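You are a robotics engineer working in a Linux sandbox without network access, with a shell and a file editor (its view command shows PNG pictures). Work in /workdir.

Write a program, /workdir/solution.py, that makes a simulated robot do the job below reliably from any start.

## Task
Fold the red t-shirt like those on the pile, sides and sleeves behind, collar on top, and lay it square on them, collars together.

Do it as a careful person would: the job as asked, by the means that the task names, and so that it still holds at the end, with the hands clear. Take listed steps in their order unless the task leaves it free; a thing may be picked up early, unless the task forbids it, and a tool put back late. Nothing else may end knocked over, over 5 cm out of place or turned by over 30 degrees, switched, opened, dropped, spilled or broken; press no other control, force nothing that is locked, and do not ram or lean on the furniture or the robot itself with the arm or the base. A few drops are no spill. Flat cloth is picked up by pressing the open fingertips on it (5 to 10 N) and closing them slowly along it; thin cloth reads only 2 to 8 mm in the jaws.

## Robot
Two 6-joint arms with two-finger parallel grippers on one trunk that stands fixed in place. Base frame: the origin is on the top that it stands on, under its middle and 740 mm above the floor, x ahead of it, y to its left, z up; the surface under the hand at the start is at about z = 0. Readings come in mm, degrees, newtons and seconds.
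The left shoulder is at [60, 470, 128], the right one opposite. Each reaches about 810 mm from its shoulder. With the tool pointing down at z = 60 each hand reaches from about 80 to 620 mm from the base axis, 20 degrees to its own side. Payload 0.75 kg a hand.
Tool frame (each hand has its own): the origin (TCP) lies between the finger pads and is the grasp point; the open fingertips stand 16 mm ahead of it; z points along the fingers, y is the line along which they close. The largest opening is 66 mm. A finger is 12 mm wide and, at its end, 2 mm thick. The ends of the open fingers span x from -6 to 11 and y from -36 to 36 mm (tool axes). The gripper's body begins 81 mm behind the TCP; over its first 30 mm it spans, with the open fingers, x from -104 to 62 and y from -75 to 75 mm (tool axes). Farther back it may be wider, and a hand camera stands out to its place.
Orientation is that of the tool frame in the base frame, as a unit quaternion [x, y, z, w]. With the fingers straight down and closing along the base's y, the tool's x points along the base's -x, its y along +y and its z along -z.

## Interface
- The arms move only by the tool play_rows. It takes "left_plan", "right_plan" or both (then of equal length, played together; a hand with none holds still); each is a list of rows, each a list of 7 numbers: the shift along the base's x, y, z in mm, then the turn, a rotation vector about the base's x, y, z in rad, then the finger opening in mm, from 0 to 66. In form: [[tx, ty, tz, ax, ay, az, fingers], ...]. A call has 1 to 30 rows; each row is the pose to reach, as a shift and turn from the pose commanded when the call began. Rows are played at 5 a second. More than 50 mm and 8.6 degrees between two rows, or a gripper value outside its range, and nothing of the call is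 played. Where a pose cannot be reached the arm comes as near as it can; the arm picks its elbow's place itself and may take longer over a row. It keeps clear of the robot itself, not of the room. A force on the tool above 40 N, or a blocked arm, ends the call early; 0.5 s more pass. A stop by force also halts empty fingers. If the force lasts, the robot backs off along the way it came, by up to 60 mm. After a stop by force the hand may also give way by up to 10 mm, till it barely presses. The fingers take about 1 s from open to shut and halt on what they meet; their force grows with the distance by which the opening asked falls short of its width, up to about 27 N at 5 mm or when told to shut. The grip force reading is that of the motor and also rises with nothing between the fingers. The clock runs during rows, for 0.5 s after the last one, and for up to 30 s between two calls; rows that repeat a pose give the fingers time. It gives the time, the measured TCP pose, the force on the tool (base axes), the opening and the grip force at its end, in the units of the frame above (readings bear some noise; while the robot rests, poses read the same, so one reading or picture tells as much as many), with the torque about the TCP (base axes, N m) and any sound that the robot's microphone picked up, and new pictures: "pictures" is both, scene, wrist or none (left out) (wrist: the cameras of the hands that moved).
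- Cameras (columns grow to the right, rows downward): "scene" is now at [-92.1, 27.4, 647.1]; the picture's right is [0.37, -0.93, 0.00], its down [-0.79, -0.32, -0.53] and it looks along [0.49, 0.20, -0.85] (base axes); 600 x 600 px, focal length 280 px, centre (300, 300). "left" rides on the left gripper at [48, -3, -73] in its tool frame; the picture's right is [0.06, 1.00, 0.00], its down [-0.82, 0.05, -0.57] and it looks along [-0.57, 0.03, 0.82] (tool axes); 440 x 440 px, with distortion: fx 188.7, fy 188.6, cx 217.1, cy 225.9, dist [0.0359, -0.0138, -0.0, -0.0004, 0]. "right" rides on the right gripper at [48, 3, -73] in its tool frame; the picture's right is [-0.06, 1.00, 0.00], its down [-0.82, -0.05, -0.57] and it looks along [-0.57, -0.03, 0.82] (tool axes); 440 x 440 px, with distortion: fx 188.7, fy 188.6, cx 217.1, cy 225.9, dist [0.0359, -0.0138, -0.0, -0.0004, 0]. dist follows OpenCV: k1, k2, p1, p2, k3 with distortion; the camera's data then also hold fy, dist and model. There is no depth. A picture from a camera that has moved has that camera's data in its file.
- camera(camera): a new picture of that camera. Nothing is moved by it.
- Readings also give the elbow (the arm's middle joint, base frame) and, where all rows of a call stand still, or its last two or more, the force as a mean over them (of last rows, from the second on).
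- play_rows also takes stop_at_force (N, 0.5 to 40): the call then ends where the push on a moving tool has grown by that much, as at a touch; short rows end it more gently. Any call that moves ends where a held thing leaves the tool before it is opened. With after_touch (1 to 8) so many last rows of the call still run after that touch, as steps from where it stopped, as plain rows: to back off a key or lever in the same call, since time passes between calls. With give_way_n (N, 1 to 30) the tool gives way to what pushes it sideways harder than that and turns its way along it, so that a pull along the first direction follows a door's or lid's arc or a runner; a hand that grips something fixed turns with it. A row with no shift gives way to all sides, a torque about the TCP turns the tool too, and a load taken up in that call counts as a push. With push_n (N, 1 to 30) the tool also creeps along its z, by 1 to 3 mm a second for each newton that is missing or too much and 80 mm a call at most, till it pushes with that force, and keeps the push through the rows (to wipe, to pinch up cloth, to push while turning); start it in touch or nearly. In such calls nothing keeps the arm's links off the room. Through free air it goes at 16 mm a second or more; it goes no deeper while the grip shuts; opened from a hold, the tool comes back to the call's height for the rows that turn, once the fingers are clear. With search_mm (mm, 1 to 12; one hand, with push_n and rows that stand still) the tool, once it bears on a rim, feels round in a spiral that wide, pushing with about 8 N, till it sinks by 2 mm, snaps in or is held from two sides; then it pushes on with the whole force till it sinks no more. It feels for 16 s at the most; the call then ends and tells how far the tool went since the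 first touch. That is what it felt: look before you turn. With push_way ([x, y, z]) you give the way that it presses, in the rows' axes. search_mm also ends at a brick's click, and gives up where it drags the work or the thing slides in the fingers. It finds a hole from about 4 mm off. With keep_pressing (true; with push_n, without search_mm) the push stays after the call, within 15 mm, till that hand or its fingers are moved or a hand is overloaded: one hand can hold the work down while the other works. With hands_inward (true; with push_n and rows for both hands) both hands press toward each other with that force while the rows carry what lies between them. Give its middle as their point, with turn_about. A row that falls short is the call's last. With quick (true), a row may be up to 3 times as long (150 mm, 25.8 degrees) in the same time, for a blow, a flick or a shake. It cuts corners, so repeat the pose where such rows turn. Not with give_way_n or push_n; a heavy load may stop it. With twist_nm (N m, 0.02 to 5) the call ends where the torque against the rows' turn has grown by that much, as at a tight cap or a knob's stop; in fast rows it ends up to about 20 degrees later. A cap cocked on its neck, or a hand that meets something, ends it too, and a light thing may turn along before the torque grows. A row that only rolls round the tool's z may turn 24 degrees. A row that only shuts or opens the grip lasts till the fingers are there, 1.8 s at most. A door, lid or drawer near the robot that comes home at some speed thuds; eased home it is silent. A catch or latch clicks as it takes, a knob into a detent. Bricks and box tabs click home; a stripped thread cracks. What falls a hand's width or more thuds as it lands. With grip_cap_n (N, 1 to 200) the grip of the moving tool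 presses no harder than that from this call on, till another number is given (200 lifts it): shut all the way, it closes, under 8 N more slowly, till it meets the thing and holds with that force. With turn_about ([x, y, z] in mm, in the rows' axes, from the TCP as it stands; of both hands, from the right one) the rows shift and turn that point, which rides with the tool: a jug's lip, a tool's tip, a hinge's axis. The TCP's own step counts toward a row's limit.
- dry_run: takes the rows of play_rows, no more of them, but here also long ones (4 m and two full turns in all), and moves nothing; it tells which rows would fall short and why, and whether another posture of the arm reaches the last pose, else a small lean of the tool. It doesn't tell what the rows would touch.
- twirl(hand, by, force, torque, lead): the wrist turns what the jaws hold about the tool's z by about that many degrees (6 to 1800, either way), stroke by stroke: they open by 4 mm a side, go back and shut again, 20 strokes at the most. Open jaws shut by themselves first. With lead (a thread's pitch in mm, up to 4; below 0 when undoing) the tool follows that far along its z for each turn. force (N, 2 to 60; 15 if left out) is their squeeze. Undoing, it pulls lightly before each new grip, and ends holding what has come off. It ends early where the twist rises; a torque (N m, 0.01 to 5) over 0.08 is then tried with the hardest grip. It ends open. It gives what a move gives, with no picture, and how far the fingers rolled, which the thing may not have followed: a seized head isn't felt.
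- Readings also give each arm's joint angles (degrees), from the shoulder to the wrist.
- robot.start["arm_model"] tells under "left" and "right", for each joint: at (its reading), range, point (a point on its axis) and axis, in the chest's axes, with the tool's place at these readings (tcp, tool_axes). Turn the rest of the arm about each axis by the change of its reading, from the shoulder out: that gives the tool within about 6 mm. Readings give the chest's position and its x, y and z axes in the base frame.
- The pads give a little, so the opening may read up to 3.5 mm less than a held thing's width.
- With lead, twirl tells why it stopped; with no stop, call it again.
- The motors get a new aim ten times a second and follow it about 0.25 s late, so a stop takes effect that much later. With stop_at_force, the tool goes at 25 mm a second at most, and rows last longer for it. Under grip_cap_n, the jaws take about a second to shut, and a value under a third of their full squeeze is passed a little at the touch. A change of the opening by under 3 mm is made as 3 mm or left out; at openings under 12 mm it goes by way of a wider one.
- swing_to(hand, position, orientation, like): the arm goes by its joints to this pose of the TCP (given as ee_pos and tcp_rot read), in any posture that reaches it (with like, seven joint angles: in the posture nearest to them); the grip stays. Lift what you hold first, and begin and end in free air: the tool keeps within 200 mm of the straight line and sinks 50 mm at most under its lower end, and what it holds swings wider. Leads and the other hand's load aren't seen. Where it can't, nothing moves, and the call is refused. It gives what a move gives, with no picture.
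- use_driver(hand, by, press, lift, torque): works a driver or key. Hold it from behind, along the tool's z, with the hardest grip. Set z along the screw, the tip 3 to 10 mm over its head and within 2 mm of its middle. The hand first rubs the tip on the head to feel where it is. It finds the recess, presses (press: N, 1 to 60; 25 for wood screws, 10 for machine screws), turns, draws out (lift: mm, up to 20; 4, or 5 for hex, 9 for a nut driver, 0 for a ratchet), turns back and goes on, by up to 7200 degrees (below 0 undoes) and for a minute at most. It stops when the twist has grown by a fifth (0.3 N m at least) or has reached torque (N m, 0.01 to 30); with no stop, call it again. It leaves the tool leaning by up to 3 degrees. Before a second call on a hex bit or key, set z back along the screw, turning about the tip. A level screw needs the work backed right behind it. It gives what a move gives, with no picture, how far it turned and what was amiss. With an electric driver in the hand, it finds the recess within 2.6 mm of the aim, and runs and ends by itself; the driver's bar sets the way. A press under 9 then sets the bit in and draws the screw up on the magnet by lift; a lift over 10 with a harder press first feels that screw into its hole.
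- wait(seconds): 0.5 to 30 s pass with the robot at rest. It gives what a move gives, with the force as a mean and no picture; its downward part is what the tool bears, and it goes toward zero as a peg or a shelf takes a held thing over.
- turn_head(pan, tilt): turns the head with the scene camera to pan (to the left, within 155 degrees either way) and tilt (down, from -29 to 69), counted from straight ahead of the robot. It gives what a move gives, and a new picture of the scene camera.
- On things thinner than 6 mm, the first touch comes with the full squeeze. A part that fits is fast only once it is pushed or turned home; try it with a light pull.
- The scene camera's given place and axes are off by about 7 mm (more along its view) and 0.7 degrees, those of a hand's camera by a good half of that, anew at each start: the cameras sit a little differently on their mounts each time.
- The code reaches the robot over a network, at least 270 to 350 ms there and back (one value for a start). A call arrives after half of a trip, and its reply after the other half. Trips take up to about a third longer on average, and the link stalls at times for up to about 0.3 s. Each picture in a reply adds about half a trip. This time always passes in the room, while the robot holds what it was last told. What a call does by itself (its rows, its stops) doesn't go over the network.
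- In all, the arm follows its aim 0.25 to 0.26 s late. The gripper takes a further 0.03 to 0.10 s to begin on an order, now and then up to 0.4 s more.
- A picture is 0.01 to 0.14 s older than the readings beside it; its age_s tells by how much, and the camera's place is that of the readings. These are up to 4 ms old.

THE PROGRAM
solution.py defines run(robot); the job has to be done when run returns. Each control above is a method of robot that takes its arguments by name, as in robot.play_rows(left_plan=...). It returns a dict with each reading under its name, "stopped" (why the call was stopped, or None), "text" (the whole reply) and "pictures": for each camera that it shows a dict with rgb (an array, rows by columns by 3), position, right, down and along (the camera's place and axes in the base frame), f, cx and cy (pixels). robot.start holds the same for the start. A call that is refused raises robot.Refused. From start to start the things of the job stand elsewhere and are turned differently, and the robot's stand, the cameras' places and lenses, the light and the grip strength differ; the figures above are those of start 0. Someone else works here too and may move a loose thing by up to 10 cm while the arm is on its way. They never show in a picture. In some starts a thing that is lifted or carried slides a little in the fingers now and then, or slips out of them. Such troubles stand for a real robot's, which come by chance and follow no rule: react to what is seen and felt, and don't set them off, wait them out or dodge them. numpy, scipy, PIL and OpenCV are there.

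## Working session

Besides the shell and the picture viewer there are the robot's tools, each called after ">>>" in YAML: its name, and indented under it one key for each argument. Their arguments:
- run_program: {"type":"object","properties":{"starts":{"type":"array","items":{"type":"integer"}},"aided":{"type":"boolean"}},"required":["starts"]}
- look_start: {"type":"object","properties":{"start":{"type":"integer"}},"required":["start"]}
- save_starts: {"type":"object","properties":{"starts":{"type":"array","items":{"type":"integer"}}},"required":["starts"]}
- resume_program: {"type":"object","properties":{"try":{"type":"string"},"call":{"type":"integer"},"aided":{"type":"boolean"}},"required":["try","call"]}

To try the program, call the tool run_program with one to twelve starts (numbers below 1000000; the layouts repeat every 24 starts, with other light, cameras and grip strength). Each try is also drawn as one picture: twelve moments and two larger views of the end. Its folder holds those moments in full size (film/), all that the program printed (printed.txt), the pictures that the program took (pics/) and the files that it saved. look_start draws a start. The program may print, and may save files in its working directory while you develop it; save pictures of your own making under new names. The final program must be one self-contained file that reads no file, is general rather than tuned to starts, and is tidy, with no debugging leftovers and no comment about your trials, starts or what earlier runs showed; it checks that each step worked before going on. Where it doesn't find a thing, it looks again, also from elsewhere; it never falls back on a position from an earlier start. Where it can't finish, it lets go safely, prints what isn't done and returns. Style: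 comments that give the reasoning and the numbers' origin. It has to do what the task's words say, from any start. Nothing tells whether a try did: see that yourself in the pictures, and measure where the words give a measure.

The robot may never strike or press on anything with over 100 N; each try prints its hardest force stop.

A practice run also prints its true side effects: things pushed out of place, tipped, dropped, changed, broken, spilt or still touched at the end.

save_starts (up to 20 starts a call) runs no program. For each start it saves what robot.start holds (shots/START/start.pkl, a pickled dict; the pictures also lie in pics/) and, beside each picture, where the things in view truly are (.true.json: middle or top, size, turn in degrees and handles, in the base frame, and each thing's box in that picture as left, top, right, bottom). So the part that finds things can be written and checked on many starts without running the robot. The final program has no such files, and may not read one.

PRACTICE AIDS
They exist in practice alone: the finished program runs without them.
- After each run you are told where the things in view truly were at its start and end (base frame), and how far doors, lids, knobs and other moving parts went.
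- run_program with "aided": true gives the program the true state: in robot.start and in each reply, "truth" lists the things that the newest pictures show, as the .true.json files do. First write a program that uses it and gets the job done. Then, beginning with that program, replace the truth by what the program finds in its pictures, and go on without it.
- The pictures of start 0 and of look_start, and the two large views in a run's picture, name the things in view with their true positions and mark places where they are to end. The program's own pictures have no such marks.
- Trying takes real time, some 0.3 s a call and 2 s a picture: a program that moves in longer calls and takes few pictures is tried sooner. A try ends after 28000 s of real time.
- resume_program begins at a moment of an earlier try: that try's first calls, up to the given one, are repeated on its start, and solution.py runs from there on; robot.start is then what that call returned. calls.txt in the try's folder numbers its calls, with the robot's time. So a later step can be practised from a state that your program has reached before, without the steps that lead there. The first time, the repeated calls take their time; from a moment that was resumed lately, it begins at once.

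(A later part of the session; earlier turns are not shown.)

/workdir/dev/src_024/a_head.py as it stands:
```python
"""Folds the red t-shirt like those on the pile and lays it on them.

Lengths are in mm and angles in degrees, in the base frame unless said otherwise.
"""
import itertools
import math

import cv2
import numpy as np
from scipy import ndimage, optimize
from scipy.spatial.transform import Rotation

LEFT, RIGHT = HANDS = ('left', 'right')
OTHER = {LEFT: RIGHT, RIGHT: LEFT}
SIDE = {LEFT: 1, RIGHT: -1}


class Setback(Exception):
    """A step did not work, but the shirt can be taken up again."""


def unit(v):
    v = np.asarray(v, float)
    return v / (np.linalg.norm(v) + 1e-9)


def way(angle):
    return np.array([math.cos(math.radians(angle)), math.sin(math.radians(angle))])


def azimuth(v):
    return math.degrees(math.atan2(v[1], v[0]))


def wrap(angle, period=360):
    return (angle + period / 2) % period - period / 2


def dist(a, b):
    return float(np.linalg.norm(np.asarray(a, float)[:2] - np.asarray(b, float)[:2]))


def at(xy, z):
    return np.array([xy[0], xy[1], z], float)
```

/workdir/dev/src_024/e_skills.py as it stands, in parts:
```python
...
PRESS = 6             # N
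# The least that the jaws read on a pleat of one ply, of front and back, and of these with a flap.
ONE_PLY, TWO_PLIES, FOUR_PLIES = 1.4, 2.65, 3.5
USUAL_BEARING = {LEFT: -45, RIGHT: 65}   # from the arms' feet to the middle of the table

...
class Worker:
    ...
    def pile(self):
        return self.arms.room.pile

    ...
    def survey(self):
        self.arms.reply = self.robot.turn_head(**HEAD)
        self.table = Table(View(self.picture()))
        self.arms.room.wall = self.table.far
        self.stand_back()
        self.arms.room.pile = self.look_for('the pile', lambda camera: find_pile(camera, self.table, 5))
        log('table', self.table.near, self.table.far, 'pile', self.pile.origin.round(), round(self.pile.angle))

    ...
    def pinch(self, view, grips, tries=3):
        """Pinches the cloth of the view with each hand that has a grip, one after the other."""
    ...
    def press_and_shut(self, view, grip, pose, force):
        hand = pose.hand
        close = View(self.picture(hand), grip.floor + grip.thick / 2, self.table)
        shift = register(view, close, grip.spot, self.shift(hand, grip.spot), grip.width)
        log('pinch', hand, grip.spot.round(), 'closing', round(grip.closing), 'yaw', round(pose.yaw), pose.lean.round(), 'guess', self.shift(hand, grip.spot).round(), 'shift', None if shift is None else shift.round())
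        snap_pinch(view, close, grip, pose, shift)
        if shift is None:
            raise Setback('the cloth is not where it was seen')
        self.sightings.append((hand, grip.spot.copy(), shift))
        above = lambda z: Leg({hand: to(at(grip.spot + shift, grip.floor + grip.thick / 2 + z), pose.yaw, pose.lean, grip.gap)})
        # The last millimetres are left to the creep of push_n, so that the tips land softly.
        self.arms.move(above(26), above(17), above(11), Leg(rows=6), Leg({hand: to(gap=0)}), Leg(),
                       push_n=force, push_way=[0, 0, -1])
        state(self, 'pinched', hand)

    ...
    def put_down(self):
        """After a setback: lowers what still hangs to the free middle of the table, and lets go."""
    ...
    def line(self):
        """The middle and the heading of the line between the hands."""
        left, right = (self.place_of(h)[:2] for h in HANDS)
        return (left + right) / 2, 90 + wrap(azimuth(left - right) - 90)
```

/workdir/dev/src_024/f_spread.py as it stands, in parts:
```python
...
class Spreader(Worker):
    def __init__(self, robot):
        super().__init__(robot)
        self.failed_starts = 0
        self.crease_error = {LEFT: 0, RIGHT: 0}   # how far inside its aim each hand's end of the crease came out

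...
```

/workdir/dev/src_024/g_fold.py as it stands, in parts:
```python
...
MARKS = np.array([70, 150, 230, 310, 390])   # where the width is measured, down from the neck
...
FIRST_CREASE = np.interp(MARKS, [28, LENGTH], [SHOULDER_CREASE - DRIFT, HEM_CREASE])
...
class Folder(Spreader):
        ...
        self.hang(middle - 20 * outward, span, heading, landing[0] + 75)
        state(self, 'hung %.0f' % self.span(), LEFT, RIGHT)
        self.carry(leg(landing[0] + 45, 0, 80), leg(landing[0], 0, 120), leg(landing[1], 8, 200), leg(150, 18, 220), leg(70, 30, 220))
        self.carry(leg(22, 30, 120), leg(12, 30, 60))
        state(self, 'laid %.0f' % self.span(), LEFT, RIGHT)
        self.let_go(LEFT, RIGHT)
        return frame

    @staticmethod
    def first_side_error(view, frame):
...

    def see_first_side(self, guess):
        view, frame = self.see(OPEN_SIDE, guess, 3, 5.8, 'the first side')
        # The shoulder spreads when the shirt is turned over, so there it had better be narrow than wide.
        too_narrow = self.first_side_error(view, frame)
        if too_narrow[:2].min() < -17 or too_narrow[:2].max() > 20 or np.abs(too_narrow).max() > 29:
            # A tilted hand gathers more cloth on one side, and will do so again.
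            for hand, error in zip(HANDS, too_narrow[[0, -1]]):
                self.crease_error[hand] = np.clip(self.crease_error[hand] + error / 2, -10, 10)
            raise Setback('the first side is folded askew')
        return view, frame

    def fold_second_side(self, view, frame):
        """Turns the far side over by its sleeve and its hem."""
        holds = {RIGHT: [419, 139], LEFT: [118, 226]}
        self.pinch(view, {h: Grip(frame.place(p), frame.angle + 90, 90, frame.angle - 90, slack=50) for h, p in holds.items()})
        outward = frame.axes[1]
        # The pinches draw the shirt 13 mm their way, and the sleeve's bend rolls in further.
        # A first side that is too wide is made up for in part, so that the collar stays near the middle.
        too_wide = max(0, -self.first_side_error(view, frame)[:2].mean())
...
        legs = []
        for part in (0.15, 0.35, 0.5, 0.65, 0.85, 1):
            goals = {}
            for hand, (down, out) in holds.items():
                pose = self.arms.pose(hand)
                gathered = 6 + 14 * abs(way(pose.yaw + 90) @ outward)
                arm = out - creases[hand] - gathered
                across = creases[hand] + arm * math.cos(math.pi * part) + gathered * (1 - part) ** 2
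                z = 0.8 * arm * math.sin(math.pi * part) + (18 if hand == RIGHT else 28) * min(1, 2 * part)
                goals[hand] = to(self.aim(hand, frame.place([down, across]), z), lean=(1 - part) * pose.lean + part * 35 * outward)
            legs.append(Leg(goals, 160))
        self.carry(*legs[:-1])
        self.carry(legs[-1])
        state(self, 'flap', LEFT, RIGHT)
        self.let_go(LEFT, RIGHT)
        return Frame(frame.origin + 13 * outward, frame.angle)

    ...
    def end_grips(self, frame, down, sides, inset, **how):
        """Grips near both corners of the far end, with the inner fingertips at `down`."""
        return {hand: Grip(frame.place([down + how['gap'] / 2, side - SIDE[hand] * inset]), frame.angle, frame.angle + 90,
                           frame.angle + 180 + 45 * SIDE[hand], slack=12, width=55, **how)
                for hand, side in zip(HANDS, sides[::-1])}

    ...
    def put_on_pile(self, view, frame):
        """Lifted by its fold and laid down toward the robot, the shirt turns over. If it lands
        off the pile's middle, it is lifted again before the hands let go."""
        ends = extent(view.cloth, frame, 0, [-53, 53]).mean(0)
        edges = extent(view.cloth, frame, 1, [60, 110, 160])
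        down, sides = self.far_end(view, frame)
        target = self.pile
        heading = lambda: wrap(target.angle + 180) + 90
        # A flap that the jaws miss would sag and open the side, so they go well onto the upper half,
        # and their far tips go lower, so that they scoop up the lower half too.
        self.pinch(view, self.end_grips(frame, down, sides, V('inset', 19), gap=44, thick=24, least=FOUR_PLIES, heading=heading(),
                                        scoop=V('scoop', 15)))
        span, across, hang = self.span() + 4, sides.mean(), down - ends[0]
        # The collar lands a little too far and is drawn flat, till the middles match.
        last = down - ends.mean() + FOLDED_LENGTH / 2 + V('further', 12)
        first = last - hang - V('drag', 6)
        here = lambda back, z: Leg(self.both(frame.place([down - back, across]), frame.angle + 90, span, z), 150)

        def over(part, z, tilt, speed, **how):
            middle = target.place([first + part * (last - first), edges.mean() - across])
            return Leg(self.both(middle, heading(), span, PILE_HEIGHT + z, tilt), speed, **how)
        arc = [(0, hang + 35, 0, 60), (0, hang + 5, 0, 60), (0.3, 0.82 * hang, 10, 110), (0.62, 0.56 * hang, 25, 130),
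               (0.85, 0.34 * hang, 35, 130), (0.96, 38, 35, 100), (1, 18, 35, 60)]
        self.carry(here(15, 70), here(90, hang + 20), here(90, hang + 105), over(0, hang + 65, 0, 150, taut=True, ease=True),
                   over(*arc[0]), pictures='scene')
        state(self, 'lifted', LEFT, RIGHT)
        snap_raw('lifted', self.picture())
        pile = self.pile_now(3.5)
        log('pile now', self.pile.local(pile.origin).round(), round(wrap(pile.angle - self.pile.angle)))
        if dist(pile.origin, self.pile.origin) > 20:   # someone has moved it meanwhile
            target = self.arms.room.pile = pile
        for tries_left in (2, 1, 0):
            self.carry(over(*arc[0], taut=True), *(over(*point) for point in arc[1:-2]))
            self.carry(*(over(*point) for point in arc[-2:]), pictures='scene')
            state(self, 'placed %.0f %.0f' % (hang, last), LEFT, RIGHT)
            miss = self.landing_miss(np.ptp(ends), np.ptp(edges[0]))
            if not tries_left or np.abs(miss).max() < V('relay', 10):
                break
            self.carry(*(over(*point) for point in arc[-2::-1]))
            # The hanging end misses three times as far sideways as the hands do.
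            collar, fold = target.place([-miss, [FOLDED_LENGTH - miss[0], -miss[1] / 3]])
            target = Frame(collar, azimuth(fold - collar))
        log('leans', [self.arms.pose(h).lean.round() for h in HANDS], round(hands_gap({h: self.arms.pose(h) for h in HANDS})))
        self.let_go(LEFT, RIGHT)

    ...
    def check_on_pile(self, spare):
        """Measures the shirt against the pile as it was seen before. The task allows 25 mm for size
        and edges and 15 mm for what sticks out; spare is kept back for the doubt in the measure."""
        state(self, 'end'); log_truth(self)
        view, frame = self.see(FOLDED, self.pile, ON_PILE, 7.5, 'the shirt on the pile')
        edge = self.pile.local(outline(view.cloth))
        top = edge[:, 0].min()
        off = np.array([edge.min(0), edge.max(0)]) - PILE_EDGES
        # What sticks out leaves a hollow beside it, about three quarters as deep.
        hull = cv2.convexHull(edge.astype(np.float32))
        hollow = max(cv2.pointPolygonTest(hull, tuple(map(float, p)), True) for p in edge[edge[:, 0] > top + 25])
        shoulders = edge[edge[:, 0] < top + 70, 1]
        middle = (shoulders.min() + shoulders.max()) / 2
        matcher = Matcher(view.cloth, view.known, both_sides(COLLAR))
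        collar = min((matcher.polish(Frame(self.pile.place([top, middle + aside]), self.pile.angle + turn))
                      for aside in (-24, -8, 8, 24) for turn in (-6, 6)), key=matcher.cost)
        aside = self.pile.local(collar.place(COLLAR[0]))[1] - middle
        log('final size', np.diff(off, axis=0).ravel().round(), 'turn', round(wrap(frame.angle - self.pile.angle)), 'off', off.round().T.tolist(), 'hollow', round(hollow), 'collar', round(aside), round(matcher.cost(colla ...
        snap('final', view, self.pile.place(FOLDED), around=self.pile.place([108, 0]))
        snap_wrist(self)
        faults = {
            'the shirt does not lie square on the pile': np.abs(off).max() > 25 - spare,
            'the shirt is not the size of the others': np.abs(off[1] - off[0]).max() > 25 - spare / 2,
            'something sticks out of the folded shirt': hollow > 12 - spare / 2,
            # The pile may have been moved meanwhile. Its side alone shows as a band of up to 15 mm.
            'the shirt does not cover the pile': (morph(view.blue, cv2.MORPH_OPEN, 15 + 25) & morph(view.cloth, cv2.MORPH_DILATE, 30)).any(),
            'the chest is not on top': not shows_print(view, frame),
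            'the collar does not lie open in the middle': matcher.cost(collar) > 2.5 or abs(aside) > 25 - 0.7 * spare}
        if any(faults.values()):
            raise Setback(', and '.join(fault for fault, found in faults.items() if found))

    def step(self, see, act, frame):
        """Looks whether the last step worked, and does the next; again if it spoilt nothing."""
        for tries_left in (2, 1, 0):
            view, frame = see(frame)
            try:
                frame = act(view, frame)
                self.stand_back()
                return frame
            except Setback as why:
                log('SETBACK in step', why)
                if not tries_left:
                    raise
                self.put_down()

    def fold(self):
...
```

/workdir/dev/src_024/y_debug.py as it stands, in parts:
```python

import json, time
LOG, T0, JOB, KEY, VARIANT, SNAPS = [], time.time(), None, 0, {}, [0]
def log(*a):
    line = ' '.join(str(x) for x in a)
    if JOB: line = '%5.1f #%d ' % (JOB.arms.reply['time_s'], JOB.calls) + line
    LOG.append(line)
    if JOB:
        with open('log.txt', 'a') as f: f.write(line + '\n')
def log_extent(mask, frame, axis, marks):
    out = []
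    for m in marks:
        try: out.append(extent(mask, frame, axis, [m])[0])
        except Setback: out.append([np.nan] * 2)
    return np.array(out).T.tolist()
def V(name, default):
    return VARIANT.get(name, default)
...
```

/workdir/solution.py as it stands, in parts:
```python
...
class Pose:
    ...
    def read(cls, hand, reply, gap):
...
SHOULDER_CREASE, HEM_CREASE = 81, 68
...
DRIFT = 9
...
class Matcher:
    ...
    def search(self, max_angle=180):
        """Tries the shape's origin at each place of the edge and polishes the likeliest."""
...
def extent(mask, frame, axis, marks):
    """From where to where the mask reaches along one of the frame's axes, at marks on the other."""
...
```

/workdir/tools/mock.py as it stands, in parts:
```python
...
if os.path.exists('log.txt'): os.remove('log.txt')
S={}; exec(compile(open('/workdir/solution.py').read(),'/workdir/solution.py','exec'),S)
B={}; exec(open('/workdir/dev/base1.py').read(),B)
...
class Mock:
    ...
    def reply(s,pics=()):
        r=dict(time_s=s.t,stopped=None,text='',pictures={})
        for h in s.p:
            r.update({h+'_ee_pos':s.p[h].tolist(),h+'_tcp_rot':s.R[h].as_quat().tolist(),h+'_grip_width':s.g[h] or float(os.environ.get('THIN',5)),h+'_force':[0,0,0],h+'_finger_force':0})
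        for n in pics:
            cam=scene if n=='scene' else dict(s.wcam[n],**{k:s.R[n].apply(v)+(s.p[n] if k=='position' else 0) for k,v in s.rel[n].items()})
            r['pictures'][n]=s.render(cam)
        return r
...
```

View /workdir/out/a.png

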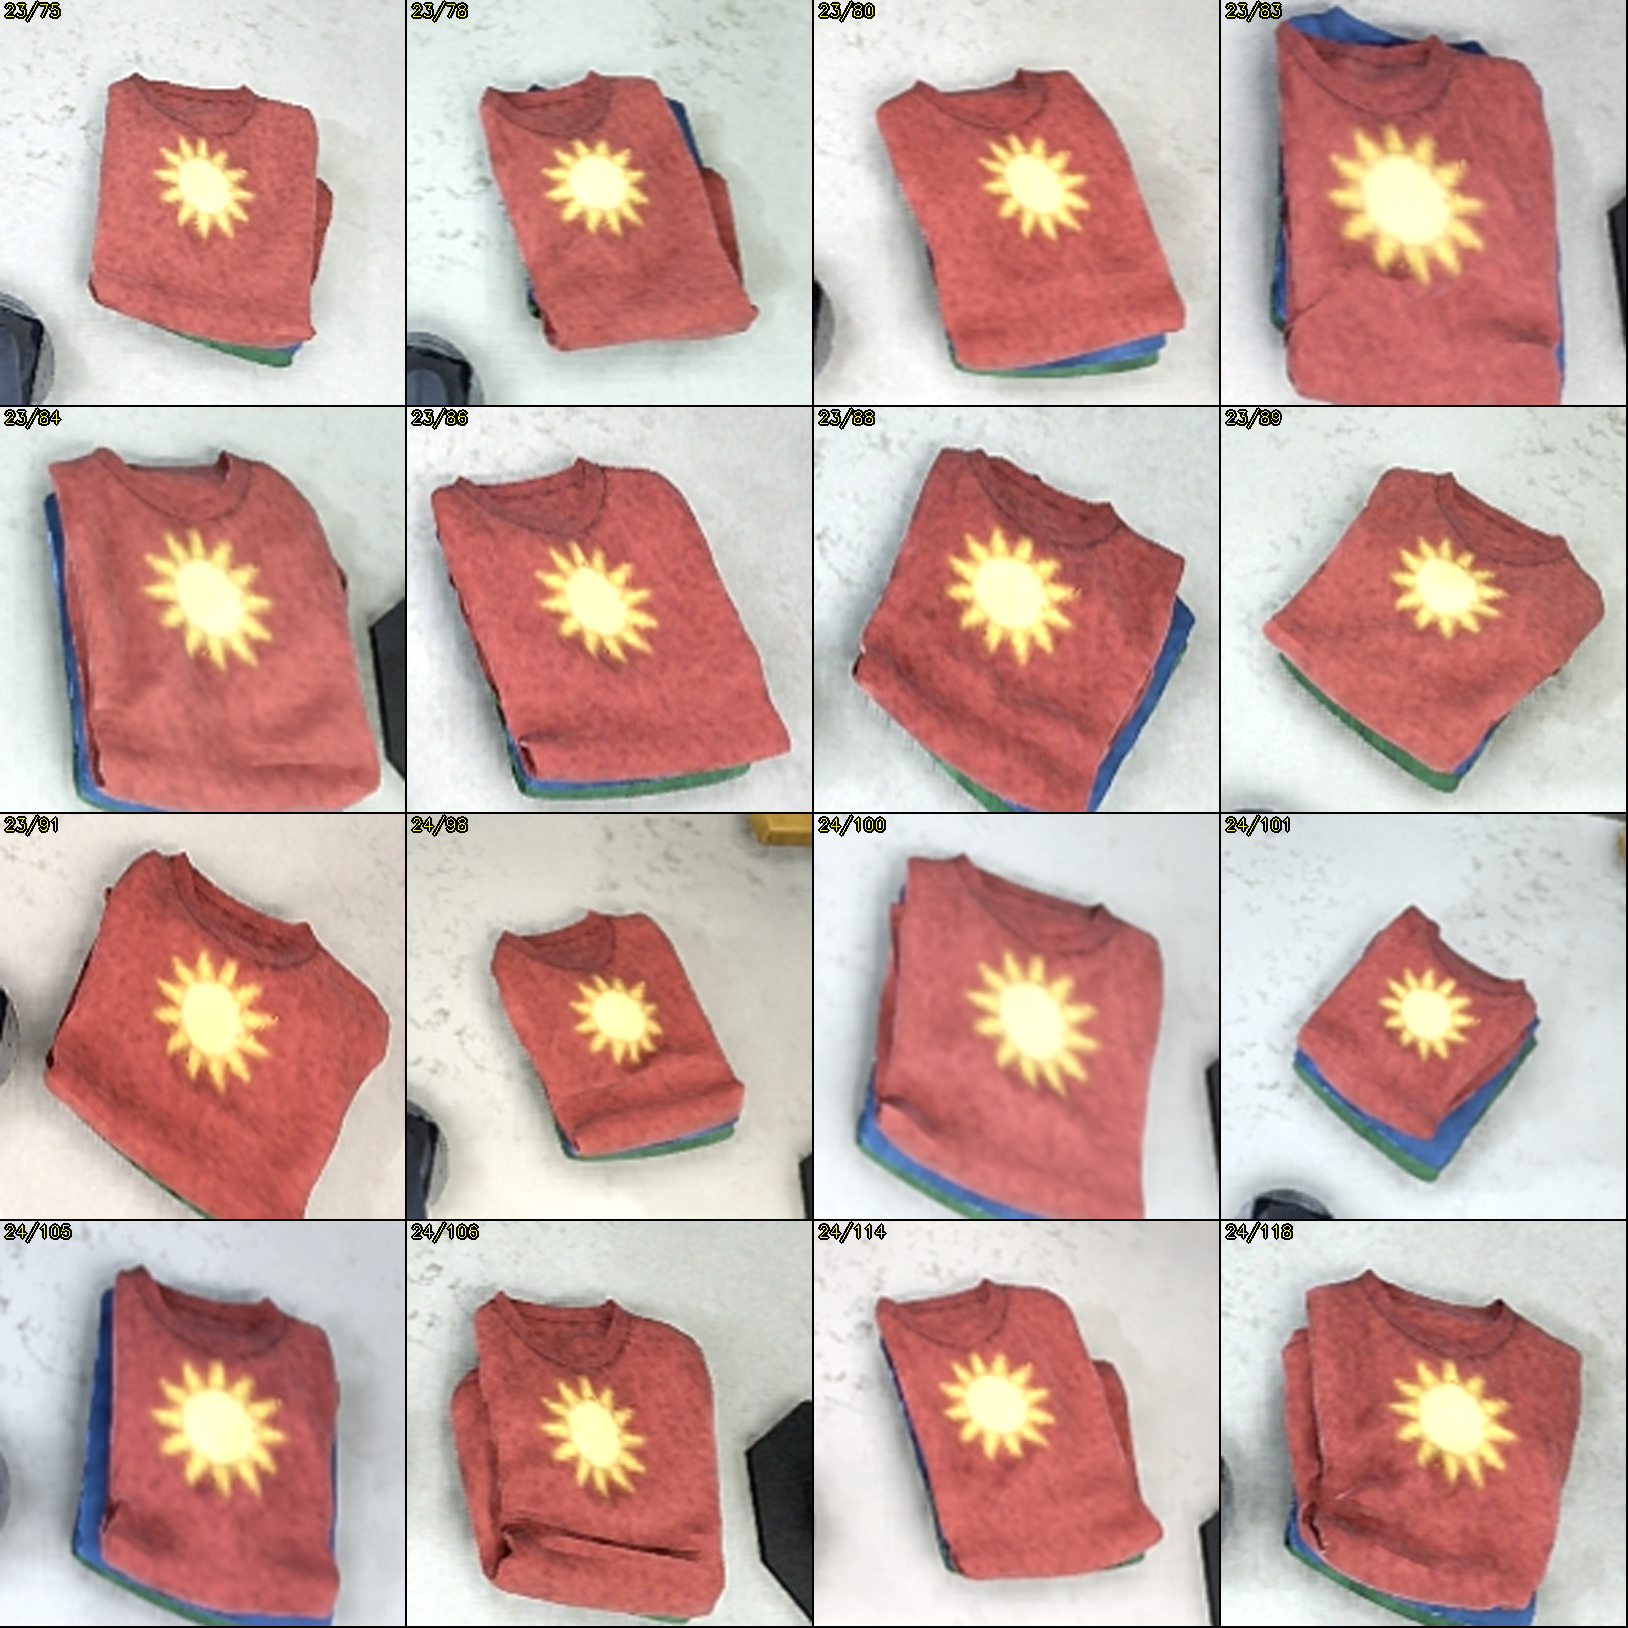

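```bash
cd /workdir; python3 - <<'E'
def sub(f,a,b,n=1):
    s=open(f).read(); assert s.count(a)==n,(f,a,s.count(a)); open(f,'w').write(s.replace(a,b))
e='src/e_skills.py'; f='src/f_spread.py'; g='src/g_fold.py'
sub(e,"""# The least that the jaws read on a pleat of one ply, of front and back, and of these with a flap.
ONE_PLY, TWO_PLIES, FOUR_PLIES = 1.4, 2.65, 3.5
""","""# The least that the jaws read on a pleat of one ply, of front and back, and of the half fold with its flap.
ONE_PLY, TWO_PLIES, ALL_PLIES = 1.4, 2.95, 4.7
""")
sub(f,"failed_starts","failed_pinches",4)
sub(g,"too_narrow[:2].min() < -17 or too_narrow[:2].max() > 20 or ","too_narrow[:2].min() < -17 or ")
sub(g,"""        # A first side that is too wide is made up for in part, so that the collar stays near the middle.
        too_wide = max(0, -self.first_side_error(view, frame)[:2].mean())
        creases = {LEFT: SHOULDER_CREASE + DRIFT + V('sleeve_more', 21) - 0.5 * too_wide, RIGHT: HEM_CREASE + V('hem_more', 2)}
""","""        creases = {LEFT: SHOULDER_CREASE + DRIFT + V('sleeve_more', 28), RIGHT: HEM_CREASE + V('hem_more', 2)}
""")
sub(g,"""    @staticmethod
    def first_side_error(view, frame):
        return extent(view.cloth, frame, 1, MARKS)[:, 0] + FIRST_CREASE

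""","")
sub(g,"too_narrow = self.first_side_error(view, frame)","too_narrow = extent(view.cloth, frame, 1, MARKS)[:, 0] + FIRST_CREASE")
sub(g,"""        # A flap that the jaws miss would sag and open the side, so they go well onto the upper half,
        # and their far tips go lower, so that they scoop up the lower half too.
        self.pinch(view, self.end_grips(frame, down, sides, V('inset', 19), gap=44, thick=24, least=FOUR_PLIES, heading=heading(),
                                        scoop=V('scoop', 15)))
""","""        # A flap that the jaws miss would sag and open the side. So they go well onto the upper half,
        # and their far tips go lower by the 8 mm of the pressed shirt, to scoop up all plies.
        self.pinch(view, self.end_grips(frame, down, sides, V('inset', 19), gap=44, thick=24, least=ALL_PLIES,
                                        heading=heading(), scoop=V('scoop', 11)), tries=2)
""")
sub(g,"V('further', 12)","V('further', 9)")
sub(g,"V('relay', 10)","V('relay', 11)")
sub(g,"""        if any(faults.values()):
            raise Setback(', and '.join(fault for fault, found in faults.items() if found))
""","""        print(f'On the pile: edges off by {np.abs(off).max():.0f} mm, size by {np.abs(off[1] - off[0]).max():.0f} mm, '
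              f'collar by {abs(aside):.0f} mm; sides straight within {hollow:.0f} mm.')
        if any(faults.values()):
            raise Setback(', and '.join(fault for fault, found in faults.items() if found))
""")
sub(g,"""            except Setback as why:
                log('SETBACK in step', why)
""","""            except Setback:
                log('SETBACK in step', sys.exc_info()[1])
""")
sub('src/y_debug.py','import json, time','import json, sys, time')
sub('src/a_head.py','import itertools\n','')
E
cat > src/z_run.py <<'E'


# ---------------------------------------------------------------- the job

MAX_ATTEMPTS = 20
PATIENCE = 1300   # s; no attempt begins later, and a whole one takes some 190 s


def run(robot):
    job = Folder(robot)
    clock = lambda: job.arms.reply['time_s']
    try:
        job.survey()
    except (Setback, robot.Refused) as why:
        print(f'Not done: the shirt is left as it lay ({why}).')
        return
    for _ in range(MAX_ATTEMPTS):
        try:
            job.fold()
            # The head camera measures to about 7 mm. While there is time to fold anew, that counts against the shirt.
            job.check_on_pile(spare=np.interp(clock(), [500, 1100], [7, 0]))
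        except (Setback, robot.Refused) as why:
            print(f'After {clock():.0f} s: {why}.')
            job.put_down()
            if clock() > PATIENCE:
                break
        else:
            print(f'Done after {clock():.0f} s: the shirt lies folded on the pile.')
            return
    print('Not done: the shirt does not lie neatly folded on the pile.')
E
cat > tools/final.py <<'E'
# builds the clean solution.py from src
import re,glob,ast
s=''.join(open(f).read() for f in sorted(glob.glob('/workdir/src/[a-x]_*.py'))+['/workdir/src/z_run.py'])
DEBUG=('log','state','snap','snap_raw','snap_pinch','snap_wrist','log_truth')
def only_debug(line):
    try: body=ast.parse(line.strip()).body
    except SyntaxError: return False
    if len(body)==1 and isinstance(body[0],ast.If): body=body[0].body
    return bool(body) and all(isinstance(b,ast.Expr) and isinstance(b.value,ast.Call) and getattr(b.value.func,'id','') in DEBUG for b in body)
s='\n'.join(l for l in s.split('\n') if not only_debug(l))
s=re.sub(r"V\('\w+', (\[[^\]]*\]|[-\d.]+)\)",r'\1',s)
s=re.sub(r'\n+(# -{20})',r'\n\n\n\1',s)
assert not re.search(r'\b(%s|V|log_extent)\('%'|'.join(DEBUG),s)
open('/workdir/solution.py','w').write(s); compile(s,'solution.py','exec'); print(len(s.split('\n')),'lines, longest',max(map(len,s.split('\n'))))
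E
python3 tools/final.py; python3 -m pyflakes solution.py 2>&1 | head; awk 'length>130{print FILENAME": "FNR": "length}' solution.py; cat runs/024_start98/calls.txt | head -8
```

```text
1425 lines, longest 141
python3.13: No module named pyflakes
solution.py: 741: 134
solution.py: 1177: 134
solution.py: 1209: 131
solution.py: 1237: 134
solution.py: 1363: 141
1 1.6 s turn_head
2 3.5 s play_rows
3 6.7 s play_rows
4 14.7 s play_rows
5 21.6 s play_rows
6 22.9 s play_rows
7 25.9 s play_rows
8 33.9 s play_rows
```

```bash
cd /workdir && ls && wc -l solution.py src/*.py && sed -n 1,330p solution.py
```

```text
__pycache__
dev
out
pics
runs
shots
solution.py
src
start0
tools
  1424 solution.py
    45 src/a_head.py
   259 src/b_motion.py
   179 src/c_vision.py
   139 src/d_shapes.py
   252 src/e_skills.py
   256 src/f_spread.py
   304 src/g_fold.py
    76 src/y_debug.py
    27 src/z_exp.py
    28 src/z_probe.py
    21 src/z_res.py
    30 src/z_run.py
  3040 total
"""Folds the red t-shirt like those on the pile and lays it on them.

Lengths are in mm and angles in degrees, in the base frame unless said otherwise.
"""
import math

import cv2
import numpy as np
from scipy import ndimage, optimize
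from scipy.spatial.transform import Rotation

LEFT, RIGHT = HANDS = ('left', 'right')
OTHER = {LEFT: RIGHT, RIGHT: LEFT}
SIDE = {LEFT: 1, RIGHT: -1}


class Setback(Exception):
    """A step did not work, but the shirt can be taken up again."""


def unit(v):
    v = np.asarray(v, float)
    return v / (np.linalg.norm(v) + 1e-9)


def way(angle):
    return np.array([math.cos(math.radians(angle)), math.sin(math.radians(angle))])


def azimuth(v):
    return math.degrees(math.atan2(v[1], v[0]))


def wrap(angle, period=360):
    return (angle + period / 2) % period - period / 2


def dist(a, b):
    return float(np.linalg.norm(np.asarray(a, float)[:2] - np.asarray(b, float)[:2]))


def at(xy, z):
    return np.array([xy[0], xy[1], z], float)


# ---------------------------------------------------------------- arms

SHOULDER = {LEFT: np.array([60., 470, 128]), RIGHT: np.array([60., -470, 128])}
UPPER_ARM, FOREARM, WRIST_TO_TCP = 306, 300, 200   # from robot.start['arm_model']
TCP_TO_TIP = 16
MAX_WRIST_REACH = 586   # leaves the elbow bent by 30 degrees
WRIST_PITCH = 14, 116   # straight, the wrist has to flip; its joint ends at 126
MAX_ROLL = 168          # the joint ends at 175
DOWN = Rotation.from_quat([0, 1, 0, 0])
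# The hand's rail, its block, its camera and its wrist, as [x, y, z, radius] in tool axes.
HAND_BALLS = np.array([[0, 46, -84, 36], [0, -46, -84, 36], [-83, 10, -110, 29], [-83, -10, -110, 29],
                       [44, 0, -84, 22], [0, 0, -140, 36], [0, 0, -200, 42]], float)
BALL_PAIRS = HAND_BALLS[:, 3] + HAND_BALLS[:, 3:]
FOREARM_RADIUS = 50
# The robot's own parts, as dry_run finds them: [radius, height] of an arm's foot and
# shoulder and of the pole's foot; the head's pole leans back.
ARM_FOOT, POLE_FOOT, POLE_RADIUS, POLE_SLOPE = ([100, 95], [65, 180]), [50, 85], 22, -0.18
LEAST_ROOM, HANDS_APART = 14, 22   # a hand may truly lie 10 mm from where it is read
WALL_DOUBT = 12   # how much nearer the wall may be than it looks


def bearing(hand, p):
    return azimuth(np.asarray(p)[:2] - SHOULDER[hand][:2])


def radius(hand, p):
    return dist(p, SHOULDER[hand])


def norms(vectors):
    return np.linalg.norm(vectors, axis=-1)


def square_grid(half, step):
    marks = np.arange(-half, half + 1, step)
    return np.stack(np.meshgrid(marks, marks), -1).reshape(-1, 2)


def leaning(lean):
    lean = np.radians(lean)
    return Rotation.from_rotvec(np.stack([lean[..., 1], -lean[..., 0], 0 * lean[..., 0]], -1))


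class Room:
    """What the arms must keep off: the wall's x and the frame of the pile."""
    wall, pile = 1000, None

    def floor(self, points):
        """How high the table is built up below points, with a hand's breadth round the pile."""
        if self.pile is None:
            return 0
        off = np.abs(self.pile.local(points) - [FOLDED_LENGTH / 2, 0]) - [FOLDED_LENGTH / 2, FOLDED_WIDTH / 2]
        return (PILE_HEIGHT - 6) * (off.max(-1) < 25)   # the pile is soft, so less room will do


class Pose:
    """A hand's pose. tip is the point between the fingertips; yaw is the heading of the
    tool's -x, so the jaws close along yaw + 90; lean is how many degrees the fingers
    swing out of the vertical, toward x and y."""

    def __init__(self, hand, tip, yaw, lean=(0, 0), gap=0):
        self.hand, self.tip, self.gap = hand, np.array(tip, float), gap
        self.bearing = bearing(hand, tip)
        self.yaw, self.lean = yaw, np.array(lean, float)

    @classmethod
    def read(cls, hand, reply, gap):
        rotation = Rotation.from_quat(reply[hand + '_tcp_rot'])
        fingers = rotation.apply([0, 0, 1])
        lean = math.degrees(math.acos(np.clip(-fingers[2], -1, 1))) * unit(fingers[:2])
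        pose = cls(hand, np.array(reply[hand + '_ee_pos']) + TCP_TO_TIP * fingers, 0, lean, gap)
        heading = azimuth((leaning(lean).inv() * rotation).apply([-1, 0, 0]))
        pose.yaw = pose.bearing + wrap(heading - pose.bearing)
        return pose

    def rotation(self, lean=None):
        return leaning(self.lean if lean is None else lean) * (Rotation.from_rotvec([0, 0, math.radians(self.yaw)]) * DOWN)

    def tcp(self):
        return self.tip - self.rotation().apply([0, 0, TCP_TO_TIP])

    def balls(self, lean=None):
        """The middles of HAND_BALLS, for one lean or for many."""
        offsets = HAND_BALLS[:, :3] - [0, 0, TCP_TO_TIP]
        return self.tip + np.einsum('...ij,kj->...ki', self.rotation(lean).as_matrix(), offsets)

    def margins(self, leans, room):
        """For each lean: what the arm has to spare in reach (mm) and wrist angle (degrees),
        and the least gap between the arm and the room or the robot itself."""
        balls, shoulder = self.balls(leans), SHOULDER[self.hand]
        wrist = balls[:, -1]
        fingers, span = (self.tip - wrist) / (TCP_TO_TIP + WRIST_TO_TCP), wrist - shoulder
        slope = np.arctan2(norms(span[:, :2]), span[:, 2]) + np.arccos(np.minimum(norms(span) / (UPPER_ARM + FOREARM), 1))
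        outward = span[:, :2] / norms(span[:, :2])[:, None]
        forearm, inward = (np.c_[np.sin(a)[:, None] * outward, np.cos(a)] for a in (slope, slope + np.pi / 2))
        pitch = np.degrees(np.arccos(np.clip((forearm * fingers).sum(1), -1, 1)))
        bent = np.degrees(np.arcsin(np.clip((inward * fingers).sum(1), -1, 1)))
        seen_from_tool = self.rotation(leans).inv().apply(forearm)
        turned = self.yaw - self.bearing
        roll = turned + wrap(np.degrees(np.arctan2(-seen_from_tool[:, 1], -seen_from_tool[:, 0])) - turned)
        spare = np.min([MAX_WRIST_REACH - norms(span), WRIST_PITCH[1] - pitch, bent - WRIST_PITCH[0],
                        MAX_ROLL + 3 - np.abs(roll)], axis=0)

        marks = np.arange(45, FOREARM, 45)
        balls = np.concatenate([balls, wrist[:, None] - marks[:, None] * forearm[:, None]], 1)
        x, y, z = np.moveaxis(balls, -1, 0)
        post = lambda away, size: np.maximum(away - size[0], z - size[1])
        before_pole = x - POLE_SLOPE * z   # an arm must not look for a way round behind it
        gaps = [room.wall - WALL_DOUBT - x, z - np.maximum(min(self.tip[2], PILE_HEIGHT), room.floor(balls)),
                np.hypot(np.maximum(before_pole, 0), y) + np.minimum(before_pole, 0) * (np.abs(y) < 45) - POLE_RADIUS,
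                post(np.hypot(x, y), POLE_FOOT), *(post(norms(balls[..., :2] - shoulder[:2]), size) for size in ARM_FOOT)]
        return spare, (np.min(gaps, axis=0) - np.r_[HAND_BALLS[:, 3], [FOREARM_RADIUS] * len(marks)]).min(1)

    def leaned_clear(self, room):
        """The same pose, leaning just so much more as it takes to reach and to keep clear."""
        best = self.lean
        for offsets in (np.zeros((1, 2)), square_grid(96, 6), square_grid(5, 1)):
            leans = best + offsets
            spare, clear = self.margins(leans, room)
            cost = norms(leans - self.lean) + 10 * np.maximum(0, -spare) + 3 * np.maximum(0, LEAST_ROOM - clear)
            if cost.min() == 0:
                return self
            best = leans[np.argmin(cost)]
        return Pose(self.hand, self.tip, self.yaw, best, self.gap)

    def toward(self, goal, part, swing=False):
        """Part of the way to the goal: straight, or swinging round the arm's foot."""
        mix = lambda a, b: a + part * (b - a)
        tip = mix(self.tip, goal.tip)
        if swing:
            out = mix(radius(self.hand, self.tip), radius(self.hand, goal.tip))
            tip[:2] = SHOULDER[self.hand][:2] + out * way(mix(self.bearing, goal.bearing))
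        pose = Pose(self.hand, tip, mix(self.yaw, goal.yaw), mix(self.lean, goal.lean), goal.gap)
        pose.yaw = pose.bearing + np.clip(pose.yaw - pose.bearing, -MAX_ROLL, MAX_ROLL)
        return pose

    def moved(self, by=0, lean=0):
        return Pose(self.hand, self.tip + by, self.yaw, self.lean + lean, self.gap)


def kept_clear(row, room):
    """The row with each hand clear of the room, and the wrists splayed just so far as
    it takes to keep the hands off each other."""
    if len(row) == 1:
        return {h: pose.leaned_clear(room) for h, pose in row.items()}
    apart, tried = unit((row[LEFT].tip - row[RIGHT].tip)[:2]), []
    for splay in range(0, 41, 4):
        tried.append({h: row[h].moved(lean=-SIDE[h] * splay * apart).leaned_clear(room) for h in HANDS})
        if hands_gap(tried[-1]) >= HANDS_APART:
            break
    return max(tried, key=hands_gap)


def hands_gap(row):
    return (norms(row[LEFT].balls()[:, None] - row[RIGHT].balls()) - BALL_PAIRS).min()


def to(tip=None, yaw=None, lean=None, gap=None, by=None):
    """A hand's goal in one leg of a move; what is left out stays as it is. A new tip
    brings the fingers as upright as the arm allows, unless a lean is given."""
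    return dict(tip=tip, yaw=yaw, lean=lean, gap=gap, by=by)


def to_pose(pose):
    return to(pose.tip, pose.yaw, pose.lean, pose.gap)


class Leg:
    """A stretch of a move: the hands' goals, at what mean speed, in how many rows at least.
    With swing the hands go round the arms' feet; with taut they keep their distance."""

    def __init__(self, goals=None, speed=500, rows=1, ease=False, swing=False, taut=False):
        self.goals, self.speed, self.rows = goals or {}, speed, rows
        self.ease, self.swing, self.taut = ease, swing, taut

    def between(self, start, end, part):
        row = {h: start[h].toward(end[h], part, self.swing) for h in start}
        if self.taut:
            span = lambda poses: poses[LEFT].tip - poses[RIGHT].tip
            length = (1 - part) * np.linalg.norm(span(start)) + part * np.linalg.norm(span(end))
            short = length * unit(span(row)) - span(row)
            row = {h: row[h].moved(SIDE[h] * short / 2) for h in row}
        return row


class Arms:
    """Turns legs into rows. The soft joints rest off their command, so each move is
    reckoned from the measured pose and the error does not add up."""

    def __init__(self, robot):
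        self.robot, self.reply, self.room = robot, robot.start, Room()
        self.gap = {h: float(np.clip(robot.start[h + '_grip_width'], 0, 66)) for h in HANDS}

    def pose(self, hand):
        return Pose.read(hand, self.reply, self.gap[hand])

    def holds(self, hand):
        """Shut on nothing the jaws read 0.0; on cloth, 1 mm and more."""
        return self.gap[hand] == 0 and 0.3 < self.reply[hand + '_grip_width'] < 25

    def thickness(self, hand):
        """What the jaws hold, as it reads in a firm grip; in a light one it reads 0.6 mm more."""
        return self.reply[hand + '_grip_width'] - 0.6 * (self.reply[hand + '_finger_force'] < 12)

    def goal_pose(self, now, goal):
        pick = lambda key, default: default if goal[key] is None else goal[key]
        tip = pick('tip', now.tip + pick('by', 0))
        pose = Pose(now.hand, tip, pick('yaw', now.yaw), pick('lean', now.lean if goal['tip'] is None else (0, 0)),
                    pick('gap', now.gap))
        return pose.toward(pose, 1).leaned_clear(self.room)

    def leg_rows(self, start, end, leg, quick):
        max_step, max_turn = (140, 22) if quick else (46, 8)   # a little under the rows' limits

        def steps(a, b):
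            turn = lambda h: math.degrees((b[h].rotation() * a[h].rotation().inv()).magnitude())
            return math.ceil(max(max(np.linalg.norm(b[h].tcp() - a[h].tcp()) / max_step, turn(h) / max_turn,
                                     abs(b[h].yaw - a[h].yaw) / max_turn, 1) for h in a))
        length = max(np.linalg.norm(end[h].tip - start[h].tip) for h in start)
        parts = np.linspace(0, 1, 1 + max(leg.rows, math.ceil(5 * length / leg.speed), steps(start, end)))[1:]
        rows = [start]
        for part in (1 - np.cos(np.pi * parts)) / 2 if leg.ease else parts:
            last, row = rows[-1], kept_clear(leg.between(start, end, part), self.room)
            count = steps(last, row)
            rows += [{h: last[h].toward(row[h], k / count) for h in row} for k in range(1, count + 1)]
        return rows[1:]

    def move(self, *legs, pictures=None, **options):
        """Plays the legs; tells whether they were played to the end."""
        quick = not options
        hands = [h for h in HANDS if any(h in leg.goals for leg in legs)]
        now, rows = {h: self.pose(h) for h in hands}, []
        anchor = now
        for leg in legs:
            end = {h: self.goal_pose(now[h], leg.goals.get(h, to())) for h in hands}
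            rows += self.leg_rows(now, kept_clear(end, self.room), leg, quick)
            now = rows[-1]
        while rows:
            played, rows = rows[:30], rows[30:]
            call = {h + '_plan': [[float(v) for v in (*(row[h].tcp() - anchor[h].tcp()),
                                                      *(row[h].rotation() * anchor[h].rotation().inv()).as_rotvec(),
                                                      row[h].gap)] for row in played] for h in hands}
            if quick:
                call['quick'] = True
            if pictures and not rows:
                call['pictures'] = pictures
            try:
                self.reply = self.robot.play_rows(**call, **options)
            except self.robot.Refused:
                return False
            anchor = played[-1]
            self.gap.update({h: anchor[h].gap for h in hands})
            if self.reply['stopped'] or 'out of reach' in self.reply['text']:
                return False
        return True


# ---------------------------------------------------------------- pictures

# Pictures are laid flat on a grid over the table: ahead is up, left is left.
CELL = 2.0
GRID_X, GRID_Y = np.meshgrid(np.arange(720, -220, -CELL), np.arange(780, -480, -CELL), indexing='ij')
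GRID = np.stack([GRID_X, GRID_Y], -1)


def to_cell(p):
    """[x, y] to [column, row]."""
    return (GRID[0, 0] - np.asarray(p, float)[..., :2])[..., ::-1] / CELL


def from_cell(c):
    return GRID[0, 0] - CELL * np.asarray(c, float)[..., ::-1]


def sample(grid, p):
    cell = to_cell(p)
    return ndimage.map_coordinates(grid, [cell[..., 1], cell[..., 0]], order=1, mode='nearest', output=np.float32)


def disc(size):
    return cv2.getStructuringElement(cv2.MORPH_ELLIPSE, (int(size) | 1,) * 2)


def morph(mask, operation, mm):
    return cv2.morphologyEx(mask.astype(np.uint8), operation, disc(mm / CELL)) > 0
```

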